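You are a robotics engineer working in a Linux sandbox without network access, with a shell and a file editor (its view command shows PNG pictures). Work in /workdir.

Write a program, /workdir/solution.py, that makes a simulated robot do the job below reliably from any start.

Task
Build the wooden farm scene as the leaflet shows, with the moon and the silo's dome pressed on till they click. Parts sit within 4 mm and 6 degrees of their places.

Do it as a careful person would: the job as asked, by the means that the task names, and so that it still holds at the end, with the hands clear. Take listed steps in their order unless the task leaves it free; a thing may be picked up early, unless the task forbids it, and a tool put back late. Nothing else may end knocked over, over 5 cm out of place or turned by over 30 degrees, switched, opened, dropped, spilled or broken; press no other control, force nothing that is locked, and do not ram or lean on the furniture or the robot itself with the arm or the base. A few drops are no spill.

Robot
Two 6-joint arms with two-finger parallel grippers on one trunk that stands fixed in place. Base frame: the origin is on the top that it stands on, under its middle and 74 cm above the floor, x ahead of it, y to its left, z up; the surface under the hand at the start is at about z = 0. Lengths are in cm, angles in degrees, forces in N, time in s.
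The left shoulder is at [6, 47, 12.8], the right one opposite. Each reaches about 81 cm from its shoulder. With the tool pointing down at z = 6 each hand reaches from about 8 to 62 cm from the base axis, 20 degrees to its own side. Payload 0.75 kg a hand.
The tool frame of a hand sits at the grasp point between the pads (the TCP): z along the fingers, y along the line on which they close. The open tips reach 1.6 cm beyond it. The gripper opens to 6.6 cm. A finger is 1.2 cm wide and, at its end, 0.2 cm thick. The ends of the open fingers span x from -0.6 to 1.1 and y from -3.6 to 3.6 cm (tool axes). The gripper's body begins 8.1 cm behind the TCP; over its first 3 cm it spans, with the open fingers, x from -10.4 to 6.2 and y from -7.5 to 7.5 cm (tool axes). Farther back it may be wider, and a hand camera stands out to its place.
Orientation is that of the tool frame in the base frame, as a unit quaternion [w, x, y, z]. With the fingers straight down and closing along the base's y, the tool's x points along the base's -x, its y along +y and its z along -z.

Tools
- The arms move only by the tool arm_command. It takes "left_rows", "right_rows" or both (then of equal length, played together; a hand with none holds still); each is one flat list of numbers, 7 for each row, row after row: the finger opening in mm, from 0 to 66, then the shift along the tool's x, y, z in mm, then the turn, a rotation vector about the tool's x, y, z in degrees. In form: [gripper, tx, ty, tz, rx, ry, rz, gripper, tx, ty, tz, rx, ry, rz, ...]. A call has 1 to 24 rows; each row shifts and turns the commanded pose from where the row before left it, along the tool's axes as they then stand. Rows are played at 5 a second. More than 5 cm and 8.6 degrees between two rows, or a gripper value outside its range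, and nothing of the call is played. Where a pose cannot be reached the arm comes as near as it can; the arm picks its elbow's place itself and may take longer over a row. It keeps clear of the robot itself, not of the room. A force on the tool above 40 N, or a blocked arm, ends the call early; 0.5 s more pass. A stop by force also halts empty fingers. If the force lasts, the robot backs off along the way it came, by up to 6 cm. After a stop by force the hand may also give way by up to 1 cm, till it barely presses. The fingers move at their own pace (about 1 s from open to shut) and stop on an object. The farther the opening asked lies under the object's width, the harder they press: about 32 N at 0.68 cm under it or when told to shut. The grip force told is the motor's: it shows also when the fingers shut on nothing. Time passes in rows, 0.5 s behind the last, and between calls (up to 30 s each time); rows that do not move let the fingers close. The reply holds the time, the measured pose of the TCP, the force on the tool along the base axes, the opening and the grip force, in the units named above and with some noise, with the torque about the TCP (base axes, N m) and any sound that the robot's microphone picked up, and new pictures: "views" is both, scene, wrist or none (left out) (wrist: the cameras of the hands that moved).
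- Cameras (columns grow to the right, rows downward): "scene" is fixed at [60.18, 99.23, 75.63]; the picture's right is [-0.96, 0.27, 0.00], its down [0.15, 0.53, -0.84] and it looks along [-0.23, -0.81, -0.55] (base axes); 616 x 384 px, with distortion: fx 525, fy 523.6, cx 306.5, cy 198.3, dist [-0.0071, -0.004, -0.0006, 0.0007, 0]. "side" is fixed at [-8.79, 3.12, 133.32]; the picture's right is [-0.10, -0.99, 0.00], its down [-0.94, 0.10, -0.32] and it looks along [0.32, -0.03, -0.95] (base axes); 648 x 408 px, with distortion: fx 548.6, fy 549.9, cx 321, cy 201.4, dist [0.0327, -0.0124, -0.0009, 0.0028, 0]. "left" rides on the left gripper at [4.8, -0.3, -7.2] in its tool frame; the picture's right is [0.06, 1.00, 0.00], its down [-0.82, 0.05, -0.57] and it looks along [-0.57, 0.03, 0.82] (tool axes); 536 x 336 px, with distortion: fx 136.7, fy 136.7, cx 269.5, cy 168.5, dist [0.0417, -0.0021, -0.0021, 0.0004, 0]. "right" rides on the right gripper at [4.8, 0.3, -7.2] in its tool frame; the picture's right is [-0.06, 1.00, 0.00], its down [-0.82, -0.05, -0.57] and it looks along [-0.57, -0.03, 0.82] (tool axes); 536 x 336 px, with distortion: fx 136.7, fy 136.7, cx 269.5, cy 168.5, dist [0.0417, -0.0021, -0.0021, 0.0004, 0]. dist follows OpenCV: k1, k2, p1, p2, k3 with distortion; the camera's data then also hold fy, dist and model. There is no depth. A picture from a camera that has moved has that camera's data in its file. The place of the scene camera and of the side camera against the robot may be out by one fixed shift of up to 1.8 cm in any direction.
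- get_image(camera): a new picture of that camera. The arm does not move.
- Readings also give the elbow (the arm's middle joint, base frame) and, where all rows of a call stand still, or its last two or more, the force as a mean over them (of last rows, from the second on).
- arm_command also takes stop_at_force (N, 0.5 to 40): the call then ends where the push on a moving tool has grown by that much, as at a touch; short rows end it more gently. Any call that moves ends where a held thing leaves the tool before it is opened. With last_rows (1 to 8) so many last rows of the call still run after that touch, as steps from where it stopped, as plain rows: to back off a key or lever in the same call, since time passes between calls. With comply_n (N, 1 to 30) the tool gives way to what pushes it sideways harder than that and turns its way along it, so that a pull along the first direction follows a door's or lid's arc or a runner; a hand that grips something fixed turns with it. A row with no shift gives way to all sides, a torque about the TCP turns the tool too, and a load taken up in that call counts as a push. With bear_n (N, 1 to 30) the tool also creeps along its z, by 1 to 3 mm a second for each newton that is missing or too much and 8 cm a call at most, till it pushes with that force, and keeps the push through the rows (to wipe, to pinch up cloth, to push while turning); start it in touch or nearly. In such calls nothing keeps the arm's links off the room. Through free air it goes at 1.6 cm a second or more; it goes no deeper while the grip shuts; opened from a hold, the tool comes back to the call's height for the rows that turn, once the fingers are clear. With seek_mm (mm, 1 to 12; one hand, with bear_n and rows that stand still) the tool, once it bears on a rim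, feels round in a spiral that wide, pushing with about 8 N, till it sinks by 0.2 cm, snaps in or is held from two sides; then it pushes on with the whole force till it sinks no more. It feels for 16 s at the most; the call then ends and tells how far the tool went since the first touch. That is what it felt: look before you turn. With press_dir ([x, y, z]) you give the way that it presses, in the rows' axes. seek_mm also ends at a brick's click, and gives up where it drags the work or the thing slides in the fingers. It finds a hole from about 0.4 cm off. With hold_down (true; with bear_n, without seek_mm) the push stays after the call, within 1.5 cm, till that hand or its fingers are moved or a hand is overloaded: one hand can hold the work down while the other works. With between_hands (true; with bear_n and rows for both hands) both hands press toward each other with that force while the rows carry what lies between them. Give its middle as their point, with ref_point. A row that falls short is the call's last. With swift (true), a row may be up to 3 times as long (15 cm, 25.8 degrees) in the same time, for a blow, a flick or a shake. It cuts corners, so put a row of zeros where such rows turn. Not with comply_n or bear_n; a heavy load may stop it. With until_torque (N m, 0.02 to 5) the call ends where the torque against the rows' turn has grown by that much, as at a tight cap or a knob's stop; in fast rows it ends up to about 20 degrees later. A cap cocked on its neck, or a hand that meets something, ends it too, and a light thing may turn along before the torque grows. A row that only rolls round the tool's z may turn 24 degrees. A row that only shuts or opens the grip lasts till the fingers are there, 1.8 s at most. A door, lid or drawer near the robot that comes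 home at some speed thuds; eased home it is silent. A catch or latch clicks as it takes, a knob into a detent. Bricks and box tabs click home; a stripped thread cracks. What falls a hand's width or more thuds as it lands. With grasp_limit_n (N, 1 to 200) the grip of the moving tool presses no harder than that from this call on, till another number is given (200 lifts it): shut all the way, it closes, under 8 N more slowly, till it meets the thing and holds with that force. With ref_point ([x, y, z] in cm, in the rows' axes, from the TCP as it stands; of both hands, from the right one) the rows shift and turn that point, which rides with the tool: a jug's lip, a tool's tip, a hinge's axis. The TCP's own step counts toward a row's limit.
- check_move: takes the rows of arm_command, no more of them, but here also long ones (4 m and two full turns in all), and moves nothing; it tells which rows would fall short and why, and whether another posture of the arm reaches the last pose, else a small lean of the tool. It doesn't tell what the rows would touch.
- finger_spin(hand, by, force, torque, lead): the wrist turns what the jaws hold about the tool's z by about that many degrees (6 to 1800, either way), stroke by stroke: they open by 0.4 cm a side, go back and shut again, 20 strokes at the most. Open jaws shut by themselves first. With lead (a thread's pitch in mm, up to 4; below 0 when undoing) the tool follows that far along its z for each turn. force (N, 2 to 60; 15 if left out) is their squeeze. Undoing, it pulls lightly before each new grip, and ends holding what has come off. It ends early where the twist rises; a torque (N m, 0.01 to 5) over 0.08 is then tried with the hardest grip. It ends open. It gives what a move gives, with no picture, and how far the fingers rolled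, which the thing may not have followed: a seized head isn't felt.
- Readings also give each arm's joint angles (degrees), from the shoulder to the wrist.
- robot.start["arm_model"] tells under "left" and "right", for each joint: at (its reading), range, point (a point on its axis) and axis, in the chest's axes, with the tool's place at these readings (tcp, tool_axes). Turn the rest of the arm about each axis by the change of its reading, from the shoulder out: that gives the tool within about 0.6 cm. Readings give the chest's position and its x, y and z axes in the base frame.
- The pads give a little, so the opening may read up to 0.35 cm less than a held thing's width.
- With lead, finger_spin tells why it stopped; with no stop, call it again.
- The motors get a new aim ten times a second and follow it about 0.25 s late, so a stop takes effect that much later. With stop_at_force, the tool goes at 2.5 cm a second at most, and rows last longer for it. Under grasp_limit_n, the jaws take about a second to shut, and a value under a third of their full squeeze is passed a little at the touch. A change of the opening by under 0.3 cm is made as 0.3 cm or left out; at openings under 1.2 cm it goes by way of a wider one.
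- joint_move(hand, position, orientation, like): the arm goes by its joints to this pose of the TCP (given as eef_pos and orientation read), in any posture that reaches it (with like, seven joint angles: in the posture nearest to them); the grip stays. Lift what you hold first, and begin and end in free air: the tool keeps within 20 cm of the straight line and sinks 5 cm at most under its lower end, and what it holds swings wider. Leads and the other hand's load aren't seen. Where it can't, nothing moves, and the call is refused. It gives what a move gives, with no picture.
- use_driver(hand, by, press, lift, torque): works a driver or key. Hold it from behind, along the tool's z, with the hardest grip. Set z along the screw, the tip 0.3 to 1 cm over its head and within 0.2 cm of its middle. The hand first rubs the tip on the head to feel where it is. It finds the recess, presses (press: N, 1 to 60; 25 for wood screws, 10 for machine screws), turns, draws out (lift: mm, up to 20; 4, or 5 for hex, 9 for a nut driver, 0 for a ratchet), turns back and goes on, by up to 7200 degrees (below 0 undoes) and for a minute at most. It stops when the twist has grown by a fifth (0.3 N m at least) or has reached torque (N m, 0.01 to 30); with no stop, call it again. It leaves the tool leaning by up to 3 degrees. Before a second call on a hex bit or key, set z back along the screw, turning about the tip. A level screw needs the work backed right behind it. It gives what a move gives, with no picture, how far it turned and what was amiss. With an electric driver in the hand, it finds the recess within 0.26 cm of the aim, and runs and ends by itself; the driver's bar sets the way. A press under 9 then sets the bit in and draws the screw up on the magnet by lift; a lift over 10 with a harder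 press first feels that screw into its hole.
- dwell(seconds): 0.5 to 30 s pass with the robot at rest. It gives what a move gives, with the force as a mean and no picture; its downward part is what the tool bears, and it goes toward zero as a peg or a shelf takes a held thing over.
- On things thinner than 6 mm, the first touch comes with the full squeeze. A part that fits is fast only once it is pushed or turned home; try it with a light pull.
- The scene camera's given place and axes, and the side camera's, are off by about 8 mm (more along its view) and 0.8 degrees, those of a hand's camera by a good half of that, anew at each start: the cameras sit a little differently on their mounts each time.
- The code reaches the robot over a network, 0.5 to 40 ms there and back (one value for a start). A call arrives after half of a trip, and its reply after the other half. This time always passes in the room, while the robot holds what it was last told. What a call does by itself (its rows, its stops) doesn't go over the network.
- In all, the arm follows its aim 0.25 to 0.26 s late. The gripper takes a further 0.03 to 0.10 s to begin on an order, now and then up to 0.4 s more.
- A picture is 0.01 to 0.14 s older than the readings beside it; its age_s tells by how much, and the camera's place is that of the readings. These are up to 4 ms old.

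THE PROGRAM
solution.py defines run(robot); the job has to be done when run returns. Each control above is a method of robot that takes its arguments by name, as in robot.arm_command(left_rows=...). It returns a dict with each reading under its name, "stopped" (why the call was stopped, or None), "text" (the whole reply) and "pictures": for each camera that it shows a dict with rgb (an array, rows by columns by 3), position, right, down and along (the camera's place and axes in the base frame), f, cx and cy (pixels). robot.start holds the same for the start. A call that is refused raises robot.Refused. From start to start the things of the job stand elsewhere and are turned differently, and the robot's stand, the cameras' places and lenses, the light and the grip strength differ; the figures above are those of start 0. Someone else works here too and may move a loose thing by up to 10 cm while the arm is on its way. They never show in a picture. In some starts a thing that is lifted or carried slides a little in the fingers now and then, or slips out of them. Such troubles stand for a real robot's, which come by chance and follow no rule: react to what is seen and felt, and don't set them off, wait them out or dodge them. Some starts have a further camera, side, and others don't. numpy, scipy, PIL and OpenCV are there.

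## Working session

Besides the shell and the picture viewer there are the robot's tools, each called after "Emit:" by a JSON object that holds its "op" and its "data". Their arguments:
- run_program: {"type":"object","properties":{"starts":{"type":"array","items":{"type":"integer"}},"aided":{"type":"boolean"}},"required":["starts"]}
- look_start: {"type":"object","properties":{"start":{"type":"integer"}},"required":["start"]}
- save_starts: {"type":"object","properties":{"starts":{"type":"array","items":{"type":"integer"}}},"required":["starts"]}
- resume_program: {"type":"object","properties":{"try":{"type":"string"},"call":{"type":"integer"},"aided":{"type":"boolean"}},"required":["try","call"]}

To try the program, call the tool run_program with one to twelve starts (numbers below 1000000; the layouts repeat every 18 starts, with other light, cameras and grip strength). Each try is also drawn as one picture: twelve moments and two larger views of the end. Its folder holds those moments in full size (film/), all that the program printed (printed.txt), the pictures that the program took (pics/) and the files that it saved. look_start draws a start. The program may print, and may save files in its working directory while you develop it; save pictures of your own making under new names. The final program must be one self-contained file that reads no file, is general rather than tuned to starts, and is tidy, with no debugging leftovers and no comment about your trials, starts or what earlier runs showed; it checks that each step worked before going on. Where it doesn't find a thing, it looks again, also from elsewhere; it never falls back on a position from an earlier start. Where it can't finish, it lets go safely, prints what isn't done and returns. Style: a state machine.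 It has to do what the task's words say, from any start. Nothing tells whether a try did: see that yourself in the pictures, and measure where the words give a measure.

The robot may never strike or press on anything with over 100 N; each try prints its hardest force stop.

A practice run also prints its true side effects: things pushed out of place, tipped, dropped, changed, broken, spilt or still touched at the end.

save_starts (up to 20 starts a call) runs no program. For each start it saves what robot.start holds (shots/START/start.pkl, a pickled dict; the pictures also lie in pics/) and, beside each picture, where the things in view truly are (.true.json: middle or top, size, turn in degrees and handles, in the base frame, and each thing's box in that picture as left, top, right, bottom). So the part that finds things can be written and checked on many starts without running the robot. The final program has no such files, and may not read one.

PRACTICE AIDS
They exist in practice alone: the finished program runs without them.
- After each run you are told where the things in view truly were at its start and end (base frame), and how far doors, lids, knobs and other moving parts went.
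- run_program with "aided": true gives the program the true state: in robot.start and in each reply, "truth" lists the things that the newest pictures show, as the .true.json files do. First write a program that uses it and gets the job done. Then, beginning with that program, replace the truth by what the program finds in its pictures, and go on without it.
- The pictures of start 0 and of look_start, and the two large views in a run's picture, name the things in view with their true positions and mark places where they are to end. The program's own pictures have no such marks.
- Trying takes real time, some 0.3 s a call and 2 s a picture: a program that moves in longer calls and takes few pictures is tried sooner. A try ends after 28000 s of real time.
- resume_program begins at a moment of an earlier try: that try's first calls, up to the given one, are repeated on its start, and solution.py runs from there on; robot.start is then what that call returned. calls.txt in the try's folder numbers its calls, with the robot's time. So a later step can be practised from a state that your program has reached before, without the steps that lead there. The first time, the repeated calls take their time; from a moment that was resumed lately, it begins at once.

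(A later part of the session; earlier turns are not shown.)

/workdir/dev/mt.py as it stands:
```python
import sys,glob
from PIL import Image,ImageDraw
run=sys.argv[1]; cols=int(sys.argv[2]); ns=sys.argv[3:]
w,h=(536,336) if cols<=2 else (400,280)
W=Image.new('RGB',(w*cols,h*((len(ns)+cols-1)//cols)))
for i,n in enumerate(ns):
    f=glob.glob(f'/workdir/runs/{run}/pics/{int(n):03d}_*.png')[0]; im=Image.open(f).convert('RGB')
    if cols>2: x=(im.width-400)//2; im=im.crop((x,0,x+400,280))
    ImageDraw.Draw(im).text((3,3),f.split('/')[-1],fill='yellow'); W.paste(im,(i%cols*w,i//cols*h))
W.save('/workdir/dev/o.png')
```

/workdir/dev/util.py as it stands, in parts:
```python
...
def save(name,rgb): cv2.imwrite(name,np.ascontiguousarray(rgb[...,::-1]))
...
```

View /workdir/dev/o.png

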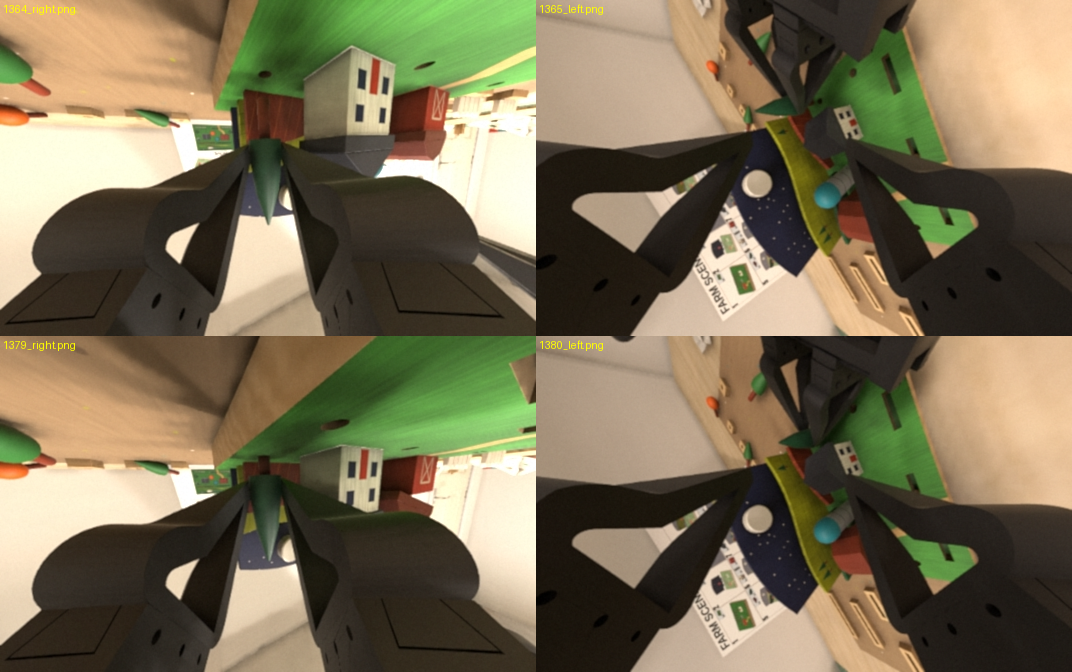

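```bash
cd /workdir; cat > solution.py <<'E'
def run(robot):
    r = robot.start
    print({k: v for k, v in r.items() if k not in ("pictures", "truth", "arm_model", "text")})
    for c in ("scene", "side", "left", "right"):
        r = robot.get_image(camera=c)
    print([t for t in r.get("truth", []) if "roof" in str(t) or "plinth" in str(t)])
    raise SystemExit("probe only")
E
ls runs/056_start149/pics | grep png | sed 's/.png//' | sort -n | tail -90 | tr '\n' ' ' | sed 's/_left/L/g; s/_right/R/g'; cat dev/ana.py
```

```text
1048R 1049L 1058R 1059L 1067R 1070R 1074R 1095R 1096L 1111R 1112L 1121R 1122L 1130R 1133R 1137R 1158R 1159L 1178R 1179L 1188R 1189L 1197R 1200R 1204R 1241R 1244R 1248R 1269R 1270L 1288R 1289L 1298R 1299L 1306R 1309R 1310L 1311R 1314R 1317R 1322R 1343R 1344L 1348R 1349L 1368R 1369L 1373R 1374L 1391R 1392L 1394R 1395L 1399R 1400L 1416R 1417L 1426R 1427L 1428L 1429R 1437L 1440L 1441L 1442R 1447R 1452L 1455L 1460R 1463R 1467R 1470R 1471L 1472R 1475R 1478R 1479L 1480R 1484R 1487R 1488L 1489R 1492R 1495R 1496L 1497R 1500R 1503R 1504L 1505R """offline analysis of harness logs"""
from util import *
exec(open('/workdir/dev/sol.py').read()+open('/workdir/dev/H.py').read())
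class Dummy:
    Refused=OSError
    def __init__(s,st): s.start=st
    def joint_move(s,**k): pass
class Log:
    def __init__(s,pat=''):
        s.dir=sorted(glob.glob(f'/workdir/runs/{pat}*'))[-1]; vars(s).update(pickle.load(open(s.dir+'/log.pkl','rb'))); s.j=None
        if 'pics' not in vars(s): s.pics=sum((pickle.load(open(f,'rb')) for f in sorted(glob.glob(s.dir+'/log0*.pkl'))),[])
    def job(s,snap):
        s.j=s.j or Job(Dummy(s.snaps[0]['start'])); restore(s.j,snap); return s.j
    def rgb(s,k): return cv2.imdecode(s.pics[k]['pic']['rgb'],1)
    def view(s,k):
        p=s.pics[k]; j=s.job(p['snap']); v=j.rig.view(j.rig.arms[p['hand']],{**p['pic'],'rgb':s.rgb(k)}); v.no=k%len(s.pics); return v
    def show(s,f,which=0,k=4,pad=10,dots=True):
        ims=[]
        for m,(no,U,_) in enumerate(f['edges'][which]):
            im=up(s.rgb(no),k).copy()
            for g in f['edges'] if dots else ():
                for a,ok in zip(*g[m][1:]): cv2.circle(im,tuple(np.round((a+.5)*k-.5).astype(int)),1,(0,255,255) if ok else (255,0,255),-1)
            if len(U): lo=np.maximum(U.min(0)-pad,0).astype(int)*k; hi=(U.max(0)+pad).astype(int)*k; ims.append(im[lo[1]:hi[1],lo[0]:hi[0]][::-1,::-1])
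        return ims
    def trace(s,a=0,b=1e9):
        for m in s.moves:
            if a<=m[1]<=b:
                if m[0]=='move': print(m[1],m[2][:3],m[3][0],'b' if m[4] else ' ',*[f'{x:5.2f}' for x in m[5]],'|',*[f'{x:3.0f}' for x in m[7]],'|',*([f'{x:5.2f}' for x in m[9][:3]]+[f'{x:4.1f}' for x in m[9][3:]] if m[9] is not None else []))
def thumbs(ims,n,S=150):
    return grid([cv2.resize(i,None,fx=S/max(i.shape),fy=S/max(i.shape),interpolation=cv2.INTER_AREA) for i in ims],n)
def ortho(L,f,T=None,x=(-3,3),z=(-.5,5),y=-.3,k=50,which=0):
    """front view of the fitted part in each picture of fit f"""
    T=f['poses'][which] if T is None else T; X,Z=np.meshgrid(np.arange(*x,1/k),np.arange(z[1],z[0],-1/k)); ims=[]
    for no,*_ in f['edges'][which]:
        v=L.view(no)
        if unit(T[:3,3]-v.pose[:3,3])@T[:3,1]<.25: continue
        im=(255*(sample(L.rgb(no),v.project(apply(T,np.dstack([X,X*0+y,Z]))))/255)**.6).astype('u1')
        im[(abs(X-X.round())<.5/k)&(abs(Z*10-(Z*10).round())<5/k)|(abs(Z-Z.round())<.5/k)&(abs(X*10-(X*10).round())<5/k)]=(255,255,0); ims.append(im)
    return ims
def why(j,p=None):
    S=j.scene; p=p or j.part; t=S.target(p); o=grasps(p); f=lambda st:[(round(float(c),1),s[0].arm.hand[0],round(180-tilt_of(s[0].tool))) for c,s in carries(j.arms,o,[st],2)]
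    print(p.name,p.centre,'tilt',round(tilt_of(p.pose)),'axis',p.pose[:3,2],'take',f(Station(p.pose@p.turns,Obstacles(S.things(p)),LIFT)),'put',f(t),'clearings',len(S.clearings(p)))
    for n,b in dict(bag=S.bag,leaflet=S.leaflet,mat=S.mat,rack=S.rack).items(): print(' without',n,f(Station(p.pose@p.turns,Obstacles(S.things(p,b)),LIFT)),end='')
    print(' free',f(Station(p.pose@p.turns,Obstacles(S.fixed),LIFT)))
def borrowed(L,path):
    """a View for a picture of a final-build run, with the calibration of harness log L of the same start"""
    hand=path.split('_')[-1]; c=json.load(open(path+'.json')); cam=lambda p:pose(Rc(p),p['position'])
    p=[p for p in L.pics if p['hand']==hand][-1]; j=L.job(p['snap']); a=j.rig.arms[hand]
    a.motors=a.solve(cam(c)@inv(inv(a.told)@cam(p['pic'])),within=False); a.width=6.6
    rgb=cv2.imread(path+'.png')[...,::-1]; v=View({**c,'rgb':rgb},a.tool@a.mount,a.bodies()[:2],a.tint); v.rgb=rgb; return v
def overlay(g,k=4,pad=10):
    ims=[]
    for e in g.edges:
        im=up(np.ascontiguousarray(e.view.rgb),k); U=e.at+e.across*(e.miss-e.left)[:,None]
        for a,ok in zip(U,(e.weight>.3)&(abs(e.left)<.8)): cv2.circle(im,tuple(np.round((a+.5)*k-.5).astype(int)),1,(0,255,255) if ok else (255,0,255),-1)
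        lo=np.maximum(U.min(0)-pad,0).astype(int)*k; hi=(U.max(0)+pad).astype(int)*k; ims.append(im[lo[1]:hi[1],lo[0]:hi[0]][::-1,::-1])
    return ims
```

Emit:
{"op": "resume_program", "data": {"try": "056_start141", "call": 1308, "aided": true}}

```text
start 141: the program crashed; ended at 1682 s after 4 calls; force stops 0; side effects: farm tall is still touched; picture: runs/057_start141/film.png
truly, at the start (base frame, cm): farm plinth middle [38.2, 1.9, 2.5], turned 100.0 degrees; night sky panel middle [51.6, 30.0, 8.4], turned -90.0 degrees; wide hill middle [44.5, 30.0, 5.3], turned -90.0 degrees; dark green hill middle [38.0, 36.5, 3.7], turned -90.0 degrees; ploughed hill middle [38.0, 23.5, 3.4], turned -90.0 degrees; picket fence middle [31.5, 36.0, 2.6], turned -90.0 degrees; picket fence middle [31.5, 25.0, 2.6], turned -90.0 degrees; wooden cow middle [25.0, 30.4, 3.0], turned -90.0 degrees; tall fir middle [53.8, -4.1, 5.0], turned 135.0 degrees; short fir middle [37.5, -23.1, 4.0], turned -179.0 degrees; short fir middle [54.3, -21.4, 4.0], turned 60.0 degrees; autumn tree middle [54.5, -36.2, 3.3], turned -114.0 degrees; wooden barn middle [41.5, -17.0, 2.8], turned -90.0 degrees; barn roof middle [32.5, -35.3, 2.1], turned 68.0 degrees; wooden house middle [44.5, -27.2, 3.0], turned 42.0 degrees; house roof middle [13.2, -19.4, 1.5], turned -90.0 degrees
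truly, at the end (base frame, cm): farm plinth middle [33.3, 1.0, 2.5], turned -94.0 degrees; night sky panel middle [40.7, 0.5, 9.7], turned -94.0 degrees; wide hill middle [38.6, 0.7, 6.6], turned -94.0 degrees; dark green hill middle [36.9, 6.3, 5.0], turned -94.0 degrees; ploughed hill middle [36.1, -4.7, 4.7], turned -94.0 degrees; picket fence middle [32.7, 34.8, 2.6], turned -85.0 degrees; picket fence middle [33.6, 23.9, 2.6], turned -85.0 degrees; wooden cow middle [26.7, 28.7, 3.0], turned -85.0 degrees; tall fir middle [33.2, -9.1, 6.7], turned -20.0 degrees; short fir middle [40.4, -23.7, 1.8], turned -1.0 degrees; short fir middle [55.9, -19.5, 1.8], turned 128.0 degrees; autumn tree middle [59.5, -35.7, 1.7], turned -89.0 degrees; wooden barn middle [32.9, 7.3, 5.4], turned -94.0 degrees; barn roof middle [32.9, 5.8, 8.7], turned -84.0 degrees; wooden house middle [31.6, -4.0, 5.6], turned -94.0 degrees; house roof middle [31.6, -4.0, 8.7], turned -93.0 degrees
{'stopped': None, 'time_s': 1681.9, 'left_eef_pos': [29.09, -3.13, 15.12], 'left_orientation': [0.156, -0.356, 0.867, -0.313], 'left_ft_force': [-3.3, 9.7, -0.4], 'left_ft_torque': [0.22, 0.04, 0.09], 'left_gripper_width': 6.57, 'left_grip_force': 0.1, 'left_joint angles': [72.3, 18.2, 0.0, 89.7, -31.7, 40.0, 135.6], 'left_elbow': [10.59, 32.71, 39.39], 'right_eef_pos': [32.69, -11.27, 6.07], 'right_orientation': [0.496, -0.131, 0.849, 0.124], 'right_ft_force': [1.2, 2.7, 3.8], 'right_ft_torque': [0.04, 0.25, 0.09], 'right_gripper_width': 2.13, 'right_grip_force': 32.9, 'right_joint angles': [70.0, 15.2, 0.0, 129.9, -108.5, 42.9, 147.1], 'right_elbow': [10.59, -34.21, 40.2], "right joints allow a turn about the tool's z of": [30.0, -320.0], 'chest position': [-0.01, 0.01, 12.8], 'chest axes': [[1.0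, 0.0, 0.0], [0.0, 1.0, 0.0], [0.0, 0.0, 1.0]]}
[{'name': 'farm plinth', 'centre': [33.3, 1.0, 2.5], 'size': [24.0, 18.4, 3.7], 'yaw': -94.0, 'tilt': 0, 'foot_top_z': [0.6, 4.3]}, {'name': 'barn roof', 'centre': [32.9, 5.8, 8.7], 'size': [5.6, 4.0, 2.9], 'yaw': -84.0, 'tilt': 21, 'foot_top_z': [6.3, 11.2]}, {'name': 'house roof', 'centre': [31.6, -4.0, 8.7], 'size': [4.8, 3.6, 2.9], 'yaw': -93.0, 'tilt': 0, 'foot_top_z': [7.2, 10.1]}]
probe only
```

```bash
cd /workdir; python3 dev/mt.py 056_start149 3 1343 1344 1349 1368 1374 1391 1400 1416 1417 1426 1427 1440
```

```text
(no output)
```

View /workdir/dev/o.png

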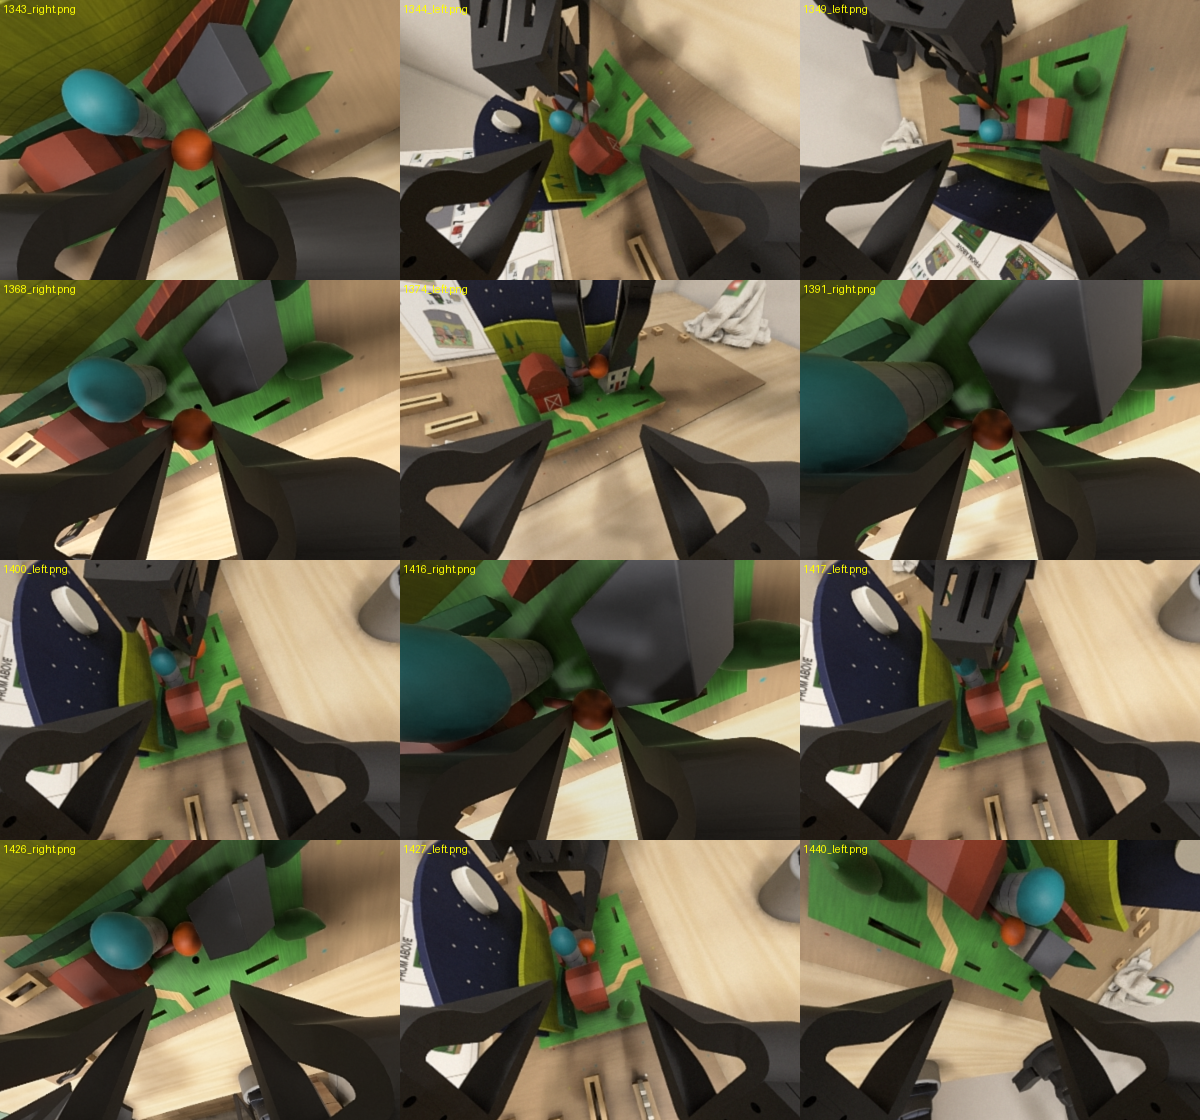

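```bash
cd /workdir; ls runs/057_start141/pics | grep png | tr '\n' ' '; python3 - <<'E'
import glob
from PIL import Image,ImageDraw,ImageEnhance
W=Image.new('RGB',(1200,1010))
f=sorted(glob.glob('runs/057_start141/pics/*scene.png'))[-1]; W.paste(ImageEnhance.Brightness(Image.open(f).convert('RGB').crop((230,110,430,260)).resize((600,450),Image.BICUBIC)).enhance(1.4),(0,0))
f=sorted(glob.glob('runs/057_start141/pics/*side.png'))[-1]; W.paste(ImageEnhance.Brightness(Image.open(f).convert('RGB').crop((230,140,430,290)).resize((600,450),Image.BICUBIC)).enhance(1.4),(600,0))
for i,n in enumerate([1306,1309,1311,1314,1317,1322]):
    f=glob.glob(f'runs/056_start149/pics/{n}_*.png')[0]; im=Image.open(f).convert('RGB').crop((68,0,468,280)); ImageDraw.Draw(im).text((3,3),f.split('/')[-1],fill='yellow'); W.paste(im,(i%3*400,450+i//3*280))
W.save('dev/o.png')
E
```

```text
1374_scene.png 1375_side.png 1376_left.png 1377_right.png 
```

View /workdir/dev/o.png

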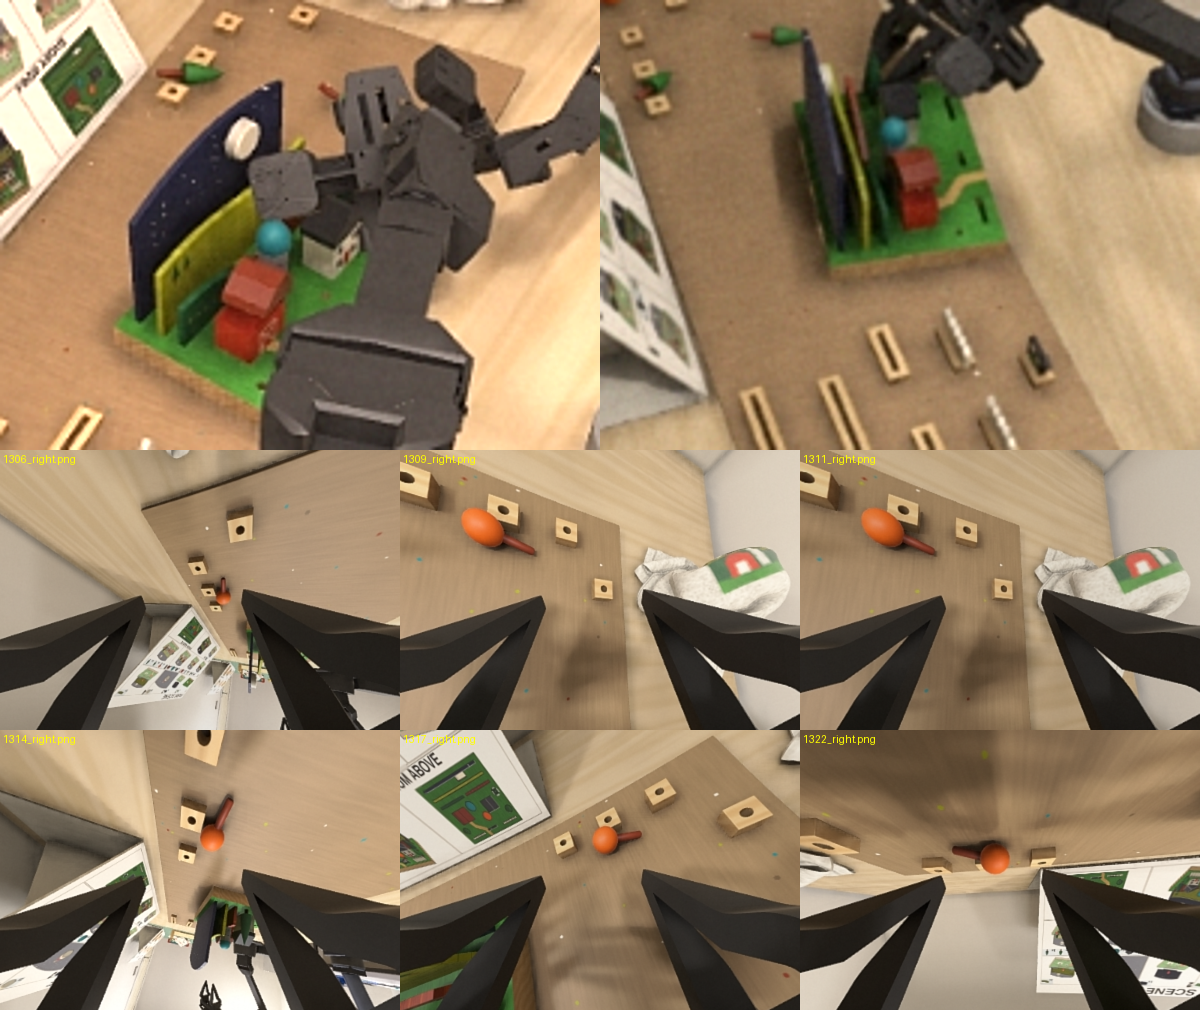

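Emit:
{"op": "resume_program", "data": {"try": "056_start141", "call": 1301, "aided": true}}

```text
start 141: the program crashed; ended at 1676 s after 4 calls; force stops 0; side effects: farm tall is still touched; picture: runs/058_start141/film.png
truly, at the start (base frame, cm): farm plinth middle [38.2, 1.9, 2.5], turned 100.0 degrees; night sky panel middle [51.6, 30.0, 8.4], turned -90.0 degrees; wide hill middle [44.5, 30.0, 5.3], turned -90.0 degrees; dark green hill middle [38.0, 36.5, 3.7], turned -90.0 degrees; ploughed hill middle [38.0, 23.5, 3.4], turned -90.0 degrees; picket fence middle [31.5, 36.0, 2.6], turned -90.0 degrees; picket fence middle [31.5, 25.0, 2.6], turned -90.0 degrees; wooden cow middle [25.0, 30.4, 3.0], turned -90.0 degrees; tall fir middle [53.8, -4.1, 5.0], turned 135.0 degrees; short fir middle [37.5, -23.1, 4.0], turned -179.0 degrees; short fir middle [54.3, -21.4, 4.0], turned 60.0 degrees; autumn tree middle [54.5, -36.2, 3.3], turned -114.0 degrees; wooden barn middle [41.5, -17.0, 2.8], turned -90.0 degrees; barn roof middle [32.5, -35.3, 2.1], turned 68.0 degrees; wooden house middle [44.5, -27.2, 3.0], turned 42.0 degrees; house roof middle [13.2, -19.4, 1.5], turned -90.0 degrees
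truly, at the end (base frame, cm): farm plinth middle [33.3, 1.0, 2.5], turned -94.0 degrees; night sky panel middle [40.7, 0.5, 9.7], turned -94.0 degrees; wide hill middle [38.6, 0.7, 6.6], turned -94.0 degrees; dark green hill middle [36.9, 6.3, 5.0], turned -94.0 degrees; ploughed hill middle [36.1, -4.7, 4.7], turned -94.0 degrees; picket fence middle [32.7, 34.8, 2.6], turned -85.0 degrees; picket fence middle [33.6, 23.9, 2.6], turned -85.0 degrees; wooden cow middle [26.7, 28.7, 3.0], turned -85.0 degrees; tall fir middle [33.5, -9.1, 8.9], turned -20.0 degrees; short fir middle [40.4, -23.7, 1.8], turned -1.0 degrees; short fir middle [55.9, -19.5, 1.8], turned 128.0 degrees; autumn tree middle [59.5, -35.7, 1.7], turned -89.0 degrees; wooden barn middle [33.0, 7.3, 5.4], turned -94.0 degrees; barn roof middle [33.0, 7.3, 8.3], turned -95.0 degrees; wooden house middle [31.6, -4.0, 5.6], turned -94.0 degrees; house roof middle [31.6, -4.0, 8.7], turned -93.0 degrees
{'stopped': None, 'time_s': 1675.9, 'left_eef_pos': [29.08, -3.12, 15.11], 'left_orientation': [0.156, -0.356, 0.867, -0.313], 'left_ft_force': [-3.3, 8.2, 0.2], 'left_ft_torque': [0.23, -0.01, 0.11], 'left_gripper_width': 6.57, 'left_grip_force': 0.0, 'left_joint angles': [72.3, 18.2, 0.0, 89.7, -31.7, 40.0, 135.6], 'left_elbow': [10.58, 32.69, 39.4], 'right_eef_pos': [32.91, -11.17, 8.18], 'right_orientation': [0.486, -0.131, 0.856, 0.12], 'right_ft_force': [0.7, 0.1, 3.0], 'right_ft_torque': [0.03, 0.25, 0.12], 'right_gripper_width': 2.13, 'right_grip_force': 33.1, 'right_joint angles': [69.4, 11.4, 0.0, 128.4, -101.8, 40.2, 138.4], 'right_elbow': [10.11, -36.0, 40.98], 'chest position': [-0.01, 0.01, 12.8], 'chest axes': [[1.0, 0.0, 0.0], [0.0, 1.0, 0.0], [0.0, 0.0, 1.0]], 'taken': ''}
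[{'name': 'farm plinth', 'centre': [33.3, 1.0, 2.5], 'size': [24.0, 18.4, 3.7], 'yaw': -94.0, 'tilt': 0, 'foot_top_z': [0.6, 4.3]}, {'name': 'barn roof', 'centre': [33.0, 7.3, 8.3], 'size': [5.6, 4.0, 2.9], 'yaw': -95.0, 'tilt': 0, 'foot_top_z': [6.8, 9.7]}, {'name': 'house roof', 'centre': [31.6, -4.0, 8.7], 'size': [4.8, 3.6, 2.9], 'yaw': -93.0, 'tilt': 0, 'foot_top_z': [7.2, 10.1]}]
probe only
```

```bash
cd /workdir; cp dev/final_056.py solution.py
cat dev/src/d_see.py
```

```text
# ---------------------------------------------------------------- seeing

# Each colour as the mean and the spread of log brightness, log red/green and log blue/green.
COLOURS = {
    "grass": ((4.55, -0.49, -0.74), (0.35, 0.09, 0.14)),
    "fir": ((4.0, -0.43, -0.7), (0.27, 0.15, 0.14)),
    "moss": ((4.15, -0.3, -0.74), (0.3, 0.12, 0.12)),
    "pine": ((3.95, -0.42, -0.43), (0.3, 0.18, 0.1)),
    "lime": ((4.35, 0.05, -1.28), (0.3, 0.07, 0.25)),
    "teal": ((4.42, -0.78, 0.0), (0.35, 0.28, 0.08)),
    "navy": ((3.8, 0.01, 0.28), (0.3, 0.07, 0.09)),
    "red": ((4.35, 1.0, -0.3), (0.4, 0.19, 0.12)),
    "maroon": ((4.27, 0.63, -0.33), (0.35, 0.11, 0.11)),
    "soil": ((4.1, 0.8, -0.42), (0.35, 0.18, 0.12)),
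    "orange": ((4.45, 0.75, -0.85), (0.3, 0.14, 0.18)),
    "bark": ((3.7, 0.5, -0.5), (0.3, 0.18, 0.2)),
    "hole": ((3.8, -0.1, -0.6), (0.35, 0.25, 0.25)),
    "black": ((3.75, 0.06, -0.1), (0.3, 0.08, 0.1)),
    "slate": ((4.27, 0.04, 0.0), (0.27, 0.045, 0.06)),
    "grey": ((4.68, 0.06, -0.07), (0.35, 0.055, 0.07)),
    "white": ((5.1, 0.08, -0.15), (0.3, 0.05, 0.07)),
    "cream": ((5.36, 0.04, -0.12), (0.25, 0.05, 0.07)),
    "sand": ((5.1, 0.19, -0.43), (0.25, 0.06, 0.07)),
    "wood": ((4.8, 0.25, -0.42), (0.4, 0.1, 0.14)),
    "mat": ((4.75, 0.2, -0.275), (0.25, 0.03, 0.04)),
    "table": ((5.15, 0.13, -0.215), (0.22, 0.022, 0.035)),
}

# The resemblance from which a part counts as found for want of a better match, and as plainly found.
LIKE, PLAIN = 0.45, 0.62
# The pixels within which a fit looks for edges, round by round: by contrast alone, or by colour first.
APPROACHES = (3, 3, 2, 1.5), (8, 5, 3, 2, 1.5)


def likeness(tone, colour, distinct=False, shaded=False):
    """From 0 to 1, how much these tones look like colour: if distinct, rather than like the ground; if shaded, in any light."""
    def off(name):
        apart, spread = tone - COLOURS[name][0], np.array(COLOURS[name][1])
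        if shaded:
            spread = spread + np.clip(-apart[..., :1], 0.1, 1) * [0.3, 0.06, 0.08]
        return ((apart / spread) ** 2).sum(-1)

    if colour not in COLOURS:
        return np.zeros(tone.shape[:-1])
    own = off(colour)
    alike = 1 / (1 + (own / 9) ** 3)
    return alike / (1 + np.exp(np.clip(own - np.minimum(off("mat"), off("table")) + 3, -40, 40) / 2)) if distinct else alike


class View:
    """A picture from a hand's camera; screens are the bodies of the robot that may hide things in it."""

    def __init__(self, picture, place, screens, tint=0, slack=(0.04, 0.15)):
        self.pose, self.screens, self.slack = place, screens, slack
        self.focal = np.array([picture["f"], picture.get("fy", picture["f"])])
        self.middle = np.array([picture["cx"], picture["cy"]]) - 0.5
        self.bend = np.array(picture.get("dist", np.zeros(5)), float)
        rgb = np.float32(picture["rgb"])
        self.size = np.array(rgb.shape[1::-1])
        self.light = cv2.GaussianBlur((rgb / 255) ** 2, (0, 0), 0.5)
        r, g, b = np.moveaxis(np.log(cv2.GaussianBlur(rgb, (0, 0), 0.6) + 10), 2, 0)
        self.tone = np.float32(np.dstack([(r + g + b) / 3, r - g, b - g]) - tint)

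    def project(self, points, place=None):
        local = apply(inv(self.pose if place is None else place), points)
        x, y = np.moveaxis(local[..., :2] / np.maximum(local[..., 2:], 0.01), -1, 0)
        k1, k2, p1, p2, k3 = self.bend
        far = np.maximum(1, np.hypot(x, y) / 3)
        x, y = x / far, y / far
        r = x * x + y * y
        grow = 1 + r * (k1 + r * (k2 + r * k3))
        return self.middle + self.focal * np.stack([x * grow + 2 * p1 * x * y + p2 * (r + 2 * x * x),
                                                    y * grow + p1 * (r + 2 * y * y) + 2 * p2 * x * y], -1)

    def rays(self, pixels):
        flat = cv2.undistortPoints(((pixels - self.middle) / self.focal).reshape(-1, 1, 2), np.eye(3), self.bend)
        return unit(np.insert(flat.reshape(-1, 2), 2, 1, axis=1)) @ self.pose[:3, :3].T

    def inside(self, pixels, border=4):
        return ((pixels > border) & (pixels < self.size - 1 - border)).all(-1)


def sample(image, pixels):
    return cv2.remap(image, np.float32(pixels), None, cv2.INTER_CUBIC, borderMode=cv2.BORDER_REPLICATE)


def distance(points, bodies):
    return np.min([solid.distance(apply(inv(T), points)) for shape, T in bodies for solid in shape.solids], 0)


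def unhidden(eye, points, bodies, grow=0.08):
    free = np.ones(len(points), bool)
    if len(points):
        middle = points.mean(0)
        way, size = middle - eye, norm(points - middle).max()
        for shape, T in bodies:
            to = apply(T, shape.centre) - eye
            if norm(to - way * np.clip(to @ way / (way @ way), 0, 1)) < shape.radius + size + 2 * grow:
                start, rays = apply(inv(T), eye), (points - eye) @ T[:3, :3]
                for solid in shape.solids:
                    free &= (1 - solid.entry(start, rays, grow)) * norm(rays) < 0.25
    return free


class Edges:
    """The edges of a shape that a camera at place should show, and what its picture has near them."""

    def __init__(self, view, place, shape, T, others, step=2):
        self.view, self.place = view, place
        eye = apply(inv(T), place[:3, 3])
        rays = shape.points - eye
        facing = (shape.normals * rays[:, None]).sum(2) < 0
        outline = facing[:, 0] != facing[:, 1]
        i = np.flatnonzero(outline | (facing[:, 0] & shape.marked))
        at = view.project(apply(T, shape.points[i]), place)
        along = (view.project(apply(T, shape.points[i] + 0.01 * shape.along[i]), place) - at) / 0.01
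        keep = view.inside(at)
        keep &= np.diff(np.floor(np.cumsum(norm(along) * shape.length[i] * keep) / step), prepend=0) > 0
        i, at, along = i[keep], at[keep], along[keep]
        self.world = apply(T, shape.points[i])
        keep = unhidden(place[:3, 3], self.world, view.screens, 0.15) & unhidden(place[:3, 3], self.world, others)
        for number, solid in enumerate(shape.solids):
            keep &= (shape.owner[i] == number) | (solid.entry(eye, rays[i], -0.005) > 0.995)
        i, self.at, self.world = i[keep], at[keep], self.world[keep]
        self.own, self.outline = shape.points[i], outline[i]
        onward = np.where(outline[i, None], shape.normals[i].sum(1), shape.inward[i, 1])
        across = unit(along[keep] @ [[0, 1], [-1, 0]])
        way = ((view.project(apply(T, self.own + 0.01 * onward), place) - self.at) * across).sum(1)
        self.across = across * np.where(way < 0, -1, 1)[:, None]
        self.before = shape.colours[i, 1 - facing[i, 0]]
        self.beyond = np.where(outline[i], "", shape.colours[i, 1])
        self.boldness = np.where(self.before == self.beyond, 0.25, 1)

    def evidence(self, steps, distinct=False):
        tone = sample(self.view.tone, self.at[:, None] + steps[:, None] * self.across[:, None])
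        found = np.zeros((2, *tone.shape[:2]))
        for side, colours in enumerate((self.before, self.beyond)):
            for colour in set(colours):
                found[side, colours == colour] = likeness(tone[colours == colour], colour, distinct, not distinct)
        return found

    def match_colour(self, reach):
        """Finds, across each edge, where the one colour gives way to the other."""
        steps = np.arange(-14.5, 15) * reach / 10
        before, beyond = self.evidence(steps, True)
        total = np.cumsum(np.pad(before - beyond, ((0, 0), (1, 0))), 1)
        drop = (2 * total[:, 5:-5] - total[:, :-10] - total[:, 10:]) / 5
        places = np.arange(-10, 11) * reach / 10
        best = (drop * np.exp(-0.3 * (places / reach) ** 2)).argmax(1)
        self.miss, self.weight = places[best], drop[np.arange(len(best)), best].clip(0, 1) ** 2

    def match_contrast(self, reach):
        """Finds, across each edge, the steepest change that has the right colour beside it."""
        steps = np.arange(-reach - 1.5, reach + 1.6, 0.5)
        line = self.at[:, None] + steps[:, None] * self.across[:, None]
        light = sum(sample(self.view.light, line + k * (self.across @ [[0, 1], [-1, 0]])[:, None]) for k in (-0.8, 0, 0.8)) / 3
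        shade = 255 * np.sqrt(light.clip(0))
        slope, contrast = norm(light[:, 3:] - light[:, :-3]), norm(shade[:, 4:-1] - shade[:, 1:-4])
        places = steps[1:-4] + 0.75
        (inner, _), (outer, beyond) = self.evidence(places - 1.5), self.evidence(places + 1.5)
        right = np.maximum(inner, beyond)
        right = np.where((self.before == self.beyond)[:, None], inner * beyond, right * (1 - 0.5 * outer * inner))
        peak = (slope[:, 1:-1] >= slope[:, 2:]) & (slope[:, 1:-1] > slope[:, :-2])
        merit = peak * np.sqrt(contrast) * (0.15 + right) * np.exp(-0.5 * (places / reach) ** 2)
        row, best = np.arange(len(merit)), merit.argmax(1)
        a, b, c = (slope[row, best + k] for k in range(3))
        self.miss = places[best] + 0.25 * np.clip((a - c) / (a - 2 * b + c - 1e-6), -1, 1)
        self.weight = peak[row, best] * np.clip((contrast[row, best] - 5) / 15, 0, 1) * np.clip(0.15 + 1.5 * right[row, best], 0, 1)

    def match(self, reach):
        self.miss = self.weight = np.zeros(len(self.at))
        if len(self.at):
            (self.match_colour if reach > 3 else self.match_contrast)(reach)
        return self

    @property
    def borne_out(self):
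        return (self.boldness * self.weight / (1 + (self.left / 0.8) ** 4)).sum()

    def rates(self):
        """The pixels across each edge for a cm along each base axis."""
        moved = self.view.project(self.world + 1e-3 * np.eye(3)[:, None], self.place)
        return ((moved - self.at) * self.across).sum(2).T / 1e-3


class Guess:
    """Where a shape is thought to be, and by how many cm and degrees that may be out in the axes of frame."""

    def __init__(self, shape, place, spread, frame=None):
        self.shape, self.first, self.change = shape, place, np.zeros(6)
        self.frame = shift(*place[:3, 3]) if frame is None else frame
        self.spread = np.array(spread) * [1, 1, 1, DEG, DEG, DEG] + 1e-6
        self.edges = []

    @property
    def pose(self):
        return self.frame @ nudge(np.eye(4), self.change) @ inv(self.frame) @ self.first

    @property
    def expected(self):
        return sum(edges.boldness.sum() for edges in self.edges)

    @property
    def borne_out(self):
        return sum(edges.borne_out for edges in self.edges)

    @property
    def quality(self):
        """The share of the expected edges that the pictures bear out."""
        return self.borne_out / (self.expected + 5)


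def fit(views, guesses, others, reaches, step=2, places=None):
    """Moves the guesses, and the cameras within their slack, till the edges agree. Returns the cameras' places."""
    spread = np.concatenate([g.spread for g in guesses] + [np.repeat(v.slack, 3) * [1, 1, 1, DEG, DEG, DEG] for v in views])
    places = places or [view.pose for view in views]
    state = np.concatenate([g.change for g in guesses] + [gap(place, view.pose) for place, view in zip(places, views)])
    for reach in reaches:
        blocks, found = [], []
        for k, guess in enumerate(guesses):
            rest = [(g.shape, g.pose) for g in guesses if g is not guess] + list(others)
            guess.edges = [Edges(v, place, guess.shape, guess.pose, rest, step).match(reach) for v, place in zip(views, places)]
            pivot, axes = apply(guess.frame, guess.change[:3]), guess.frame[:3, :3]
            for m, edges in enumerate(guess.edges, len(guesses)):
                rates, block = edges.rates(), np.zeros((len(edges.at), len(state)))
                block[:, 6 * k:6 * k + 6] = np.hstack([rates @ axes, np.cross(edges.world - pivot, rates) @ axes])
                block[:, 6 * m:6 * m + 6] = -np.hstack([rates, np.cross(edges.world - edges.place[:3, 3], rates)])
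                blocks.append(block)
                found.append(edges)
        J, change = np.vstack(blocks), np.zeros(len(state))
        miss, weight = np.concatenate([e.miss for e in found]), np.concatenate([e.weight for e in found])
        for scale in np.maximum(0.4, reach * np.array([1, 0.7, 0.5, 0.35, 0.3])):
            trust = weight / (1 + ((miss - J @ change) / scale) ** 2) ** 2 / max(0.6, reach / 4) ** 2
            H = J.T @ (J * trust[:, None]) + np.diag(spread ** -2)
            change = np.linalg.solve(H, J.T @ (trust * miss) - state / spread ** 2)
        state = state + change
        for edges, block in zip(found, blocks):
            edges.left = edges.miss - block @ change
        for k, guess in enumerate(guesses):
            guess.change = state[6 * k:6 * k + 6]
        places = [nudge(view.pose, d) for view, d in zip(views, state.reshape(-1, 6)[len(guesses):])]
    return places


def best_fit(views, shape, starts, spread, others, frame=None):
    """The best of the fits from these poses."""
    guesses = []
    for start, reaches in itertools.product(starts, APPROACHES):
        guesses.append(Guess(shape, start, spread, shift(*apply(start, shape.centre)) if frame is None else frame))
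        fit(views, guesses[-1:], others, reaches)
    return max(guesses, key=lambda guess: guess.quality)


def end_evidence(part, place, views):
    """For each view that faces the telling end of a part in this pose, up to 1 if it shows the peg or the hole, and -1 if not."""
    end, height, contrast = (np.array(entry) for entry in ENDS[part.name])
    face = place @ end
    spots = apply(face, [(0, 0, height)] + [(*p, 0) for p in circle(0, 0, 1, 6)])
    tones = [sample(v.tone, v.project(spots)[None])[0] for v in views if unit(v.pose[:3, 3] - spots[0]) @ face[:3, 2] > 0.4]
    return sum(np.clip((tone[0] - np.median(tone[1:], 0)) @ contrast / (contrast @ contrast) - 1, -1, 1) for tone in tones)


def refind(part, place, views, others):
    """Fits a part near this pose, whichever way up it is: resting level, unless the views tell otherwise."""
    def merit(guess):
        sunk = max(0, -0.3 - apply(guess.pose, part.shape.corners)[:, 2].min())
        ends = end_evidence(part, guess.pose, views) if part.name in ENDS else 0
        return guess.expected * (guess.quality - 0.3 - sunk + 0.02 * guess.pose[2, 2]) + 25 * ends

    spread = 1, 1, 0.3, 5, 5, 10
    free = max((best_fit(views, part.shape, [start], spread, others) for start in part.lookalikes(place)), key=merit)
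    if free.quality < 0.7:
        starts = [shift(*way * 1.2 * axis) @ free.pose for axis in np.eye(3) for way in (1, -1)]
        middle = shift(*apply(free.pose, part.shape.centre))
        starts += [middle @ turn(axis, way * 15) @ inv(middle) @ free.pose for axis in (EX, EY) for way in (1, -1)]
        free = max(free, best_fit(views, part.shape, starts, spread, others), key=merit)
    if tilt_of(free.pose) > 8 or part.name in RACK or part.name in HOLES:
        return free
    flat = best_fit(views, part.shape, [level(free.pose, free.pose[2, 3])], (1, 1, 0.3, 0.4, 0.4, 10), others)
    return flat if flat.quality > free.quality - 0.04 else free


def green_patch(view):
    """The largest patch of grass at the plinth's height: its area, and its middle and turn as a pose."""
    cell = 0.25
    ground = np.insert(np.dstack(np.meshgrid(np.arange(5, 62, cell), np.arange(-40, 40, cell))), 2, DECK, axis=2)
    pixels = view.project(ground)
    green = np.uint8(view.inside(pixels) & (likeness(sample(view.tone, pixels), "grass") > 0.5))
    green = cv2.morphologyEx(cv2.morphologyEx(green, cv2.MORPH_CLOSE, np.ones((5, 5))), cv2.MORPH_OPEN, np.ones((9, 9)))
    outlines = cv2.findContours(green, cv2.RETR_EXTERNAL, cv2.CHAIN_APPROX_SIMPLE)[0]
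    if not outlines:
        return 0, None
    largest = max(outlines, key=cv2.contourArea)
    middle, _, angle = cv2.minAreaRect(largest)
    return cv2.contourArea(largest) * cell ** 2, shift(*(ground[0, 0, :2] + np.array(middle) * cell), DECK) @ turn(EZ, angle)


def sight_plinth(view, shape, expected=None):
    """Fits the plinth in a view whose own pose is doubtful. Returns the best guess, or None."""
    def attempt(place):
        guess = Guess(shape, place, np.zeros(6))
        fit([view], [guess], [], (30, 20, 12, 8, 5, 3, 2, 1.5), 3)
        return guess

    view.slack = 2, 5
    best = None if expected is None else attempt(expected)
    if best is None or best.quality < 0.7:
        area, place = green_patch(view)
        if area > 60:
            best = max((attempt(place @ turn(EZ, 90 * k)) for k in range(4)), key=lambda guess: guess.quality)
    return best if best and best.quality > 0.55 and best.expected > 100 else None


def colour_cast(views, mat, others):
    """How far a camera's tones lie from the usual ones, judged on these points of the mat."""
    tones = []
    for view in views:
        pixels, eye = view.project(mat), view.pose[:3, 3]
        seen = view.inside(pixels) & unhidden(eye, mat + 0.3 * EZ, view.screens + others) & (norm(mat - eye) < 45)
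        tones.append(sample(view.tone, pixels[None])[0, seen])
    return np.median(np.vstack(tones), 0) - (4.8, 0.2, -0.265)


def rests(part):
    """The poses in which a part lies still with its middle over the origin, the upright one first."""
    hulls = [ConvexHull(solid.corners) for solid in part.shape.solids]
    weight = np.average([solid.corners.mean(0) for solid in part.shape.solids], 0, [hull.volume for hull in hulls])
    planes = np.unique(ConvexHull(part.shape.corners).equations.round(4), axis=0)
    found, kinds = [], []
    for *down, offset in planes[np.argsort(planes[:, 2])]:
        under = weight - np.multiply(down, weight @ down + offset)
        down = np.array([np.hypot(*down[:2]), 0, down[2]] if part.round else down)
        if (planes[:, :3] @ under + planes[:, 3]).max() < 0.01 and all(norm(down - other) > 0.4 for other in kinds):
            kinds.append(down)
            axis = np.cross(down, -EZ)
            T = pose(rot((unit(axis) if norm(axis) > 1e-3 else EY) * np.arccos(np.clip(-down[2], -1, 1))))
            found.append(shift(*-apply(T, part.shape.centre)[:2], -offset) @ T)
    return found


def showing(views, point, others, most=4):
    """Those of these views that show point from near by and from different sides."""
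    ways = {v: v.pose[:3, 3] - point for v in views
            if v.inside(v.project(point), 8) and unhidden(v.pose[:3, 3], point[None], v.screens + others)[0]}
    chosen, taken = [], [EZ]
    while ways and len(chosen) < most:
        chosen.append(max(ways, key=lambda v: min(0.6, 0.1 + norm(unit(ways[v]) - taken).min()) / norm(ways[v]) ** 2))
        taken.append(unit(ways.pop(chosen[-1])))
    return chosen


def blots(views, colour, radius, points, most):
    """Those of these points at which the views best agree on a blot of this colour and size."""
    total, weights = np.zeros(len(points)), np.full(len(points), 0.5 / 35 ** 3)
    for view in views:
        sums = cv2.integral(likeness(view.tone, colour, True))
        pixels, way = view.project(points), points - view.pose[:3, 3]
        half = np.sqrt(sum((view.project(points + radius * axis) - pixels) ** 2 for axis in np.eye(3)))

        def mean(scale):
            (a, b), (c, d) = (np.clip(pixels + k * scale * half + 0.5, 0, view.size).round().astype(int).T for k in (-1, 1))
            return (sums[d, c] - sums[b, c] - sums[d, a] + sums[b, a]) / np.maximum((c - a) * (d - b), 1)

        weight = view.inside(pixels) * unhidden(view.pose[:3, 3], points, view.screens, 0.3) / norm(way) ** 3
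        total += weight * (mean(0.7) - mean(2))
        weights += weight
    merit, found = total / weights, []
    while len(found) < most and merit.max() > 0.05:
        found.append(merit.argmax())
        merit[norm(points - points[found[-1]]) < 2.5] = 0
    return found


def resemblance(guess, colour):
    """How well a fitted guess shows both its edges and its colour."""
    inner, palette = [], {colour} | guess.shape.paints - {"black"}
    for e in guess.edges:
        own = e.at[e.outline & (e.before == colour)]
        if len(own):
            tones = sample(e.view.tone, (own + (own.mean(0) - own) * 0.35)[None])[0]
            inner.append(np.max([likeness(tones, c) + likeness(tones, c, shaded=True) for c in palette], 0) / 2)
    return guess.quality * np.sqrt(np.concatenate(inner).mean()) if inner else 0


def front_evidence(part, views, others):
    """Above zero if a building shows its door or its bare back as its pose has them, below zero if it is turned round."""
    *spots, contrast = (np.array(entry) for entry in FRONTS[part.name])
    evidence = 0
    for view, (sign, T) in itertools.product(views, ((1, part.pose), (-1, part.pose @ turn(EZ, 180)))):
        eye, groups = view.pose[:3, 3], [apply(T, points) for points in spots]
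        facing = unit(groups[0].mean(0) - eye) @ T[:3, 1]
        seen = [view.inside(view.project(points)) & unhidden(eye, points, view.screens + others) for points in groups]
        if facing > 0.25 and min(share.mean() for share in seen) > 0.35:
            mark, wall = (sample(view.tone, view.project(points[share])[None])[0].mean(0) for points, share in zip(groups, seen))
            evidence += sign * facing * np.clip((mark - wall) @ contrast / (contrast @ contrast) - 0.4, -0.4, 0.4)
    return evidence


def search(part, views, ground, others):
    """Looks for a part on these points of the ground. Returns its resemblance and its pose."""
    def merit(guess):
        sunk = max(0, max(-0.4, spot[2] - 1) - apply(guess.pose, part.shape.corners)[:, 2].min())
        free = distance(apply(guess.pose, [part.bulk.centre]), others)[0] > 0
        misled = sum(norm(lead - spot) < 5 for lead in part.false_leads)
        return free * (resemblance(guess, part.colour) - 0.06 * bool(number) - 0.1 * misled - sunk)

    best, radius = (0, None), np.median(part.bulk.high - part.bulk.low) / 2
    spread, reaches = ((1, 1, 0.6, 8, 8, 15), (10, 7, 5, 3, 3)) if part.name in SLOTS else ((1, 1, 0.3, 4, 4, 15), (5, 3, 3))
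    for number, rest in enumerate(rests(part)):
        *middle, height = apply(rest, part.bulk.centre)
        span = 1 if part.round and abs(rest[2, 2]) > 0.99 else 180 if number == 0 and part.name not in SLOTS else 360
        for spot in ground[blots(views, part.colour, radius, ground + height * EZ, 4 if number else 7)]:
            near = showing(views, spot + height * EZ, others)
            guesses = [Guess(part.shape, shift(*spot) @ turn(EZ, yaw) @ inv(shift(*middle)) @ rest, spread, shift(*spot + height * EZ))
                       for yaw in range(0, span, 30) if near]
            for guess in guesses:
                fit(near, [guess], others, reaches, 3)
            for guess in sorted(guesses, key=lambda g: -g.quality)[:2]:
                fit(near, [guess], others, (3, 2, 2, 1.5))
                if number and max(0.3, best[0] - 0.05) < merit(guess) < PLAIN:
                    guess = max(guess, refind(part, guess.pose, near, others), key=merit)
                best = max(best, (merit(guess), guess.pose), key=lambda b: b[0])
        if best[0] > PLAIN:
            break
    return best


def sight_rack(views, parts, others):
    """Finds the row of holders by the boards that stand in them. Returns the best guess."""
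    cell, low = 0.5, np.array([0, -60])
    ground = np.mgrid[0:150, 0:240].transpose(1, 2, 0) * cell + low
    origins, yaws = ground[40:120:2, 30:210:2].reshape(-1, 2), np.arange(0, 360, 6)
    merit, filled = np.zeros((len(yaws), len(origins))), Shape()
    for name, at in RACK.items():
        filled.join(parts[name].shape, shift(*at, MAT))
    for name, height, span in (("sky", 12.5, (-10, 10)), ("wide hill", 7.5, (-10, 10)),
                               ("green hill", 4.5, (-4.5, 2)), ("ploughed hill", 4.2, (-2.5, 4.5))):
        seen = []
        for view in views:
            pixels = view.project(np.insert(ground, 2, height, axis=2))
            seen.append(view.inside(pixels) * likeness(sample(view.tone, pixels), parts[name].colour))
        seen = np.log(np.mean(seen, 0) + 0.1)
        for (k, yaw), x in itertools.product(enumerate(yaws), np.linspace(*span, 7)):
            i, j = ((origins + apply(turn(EZ, yaw), (RACK[name][0] + x, RACK[name][1], 0))[:2] - low) / cell).round().astype(int).T
            merit[k] += seen[i, j]
    k, i = np.unravel_index(merit.argmax(), merit.shape)
    guess = Guess(filled.done(), shift(*origins[i]) @ turn(EZ, yaws[k]), (2, 2, 0.1, 0.1, 0.1, 6))
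    fit(views, [guess], others, (10, 6, 4, 3, 2, 1.5), 3)
    return guess
```

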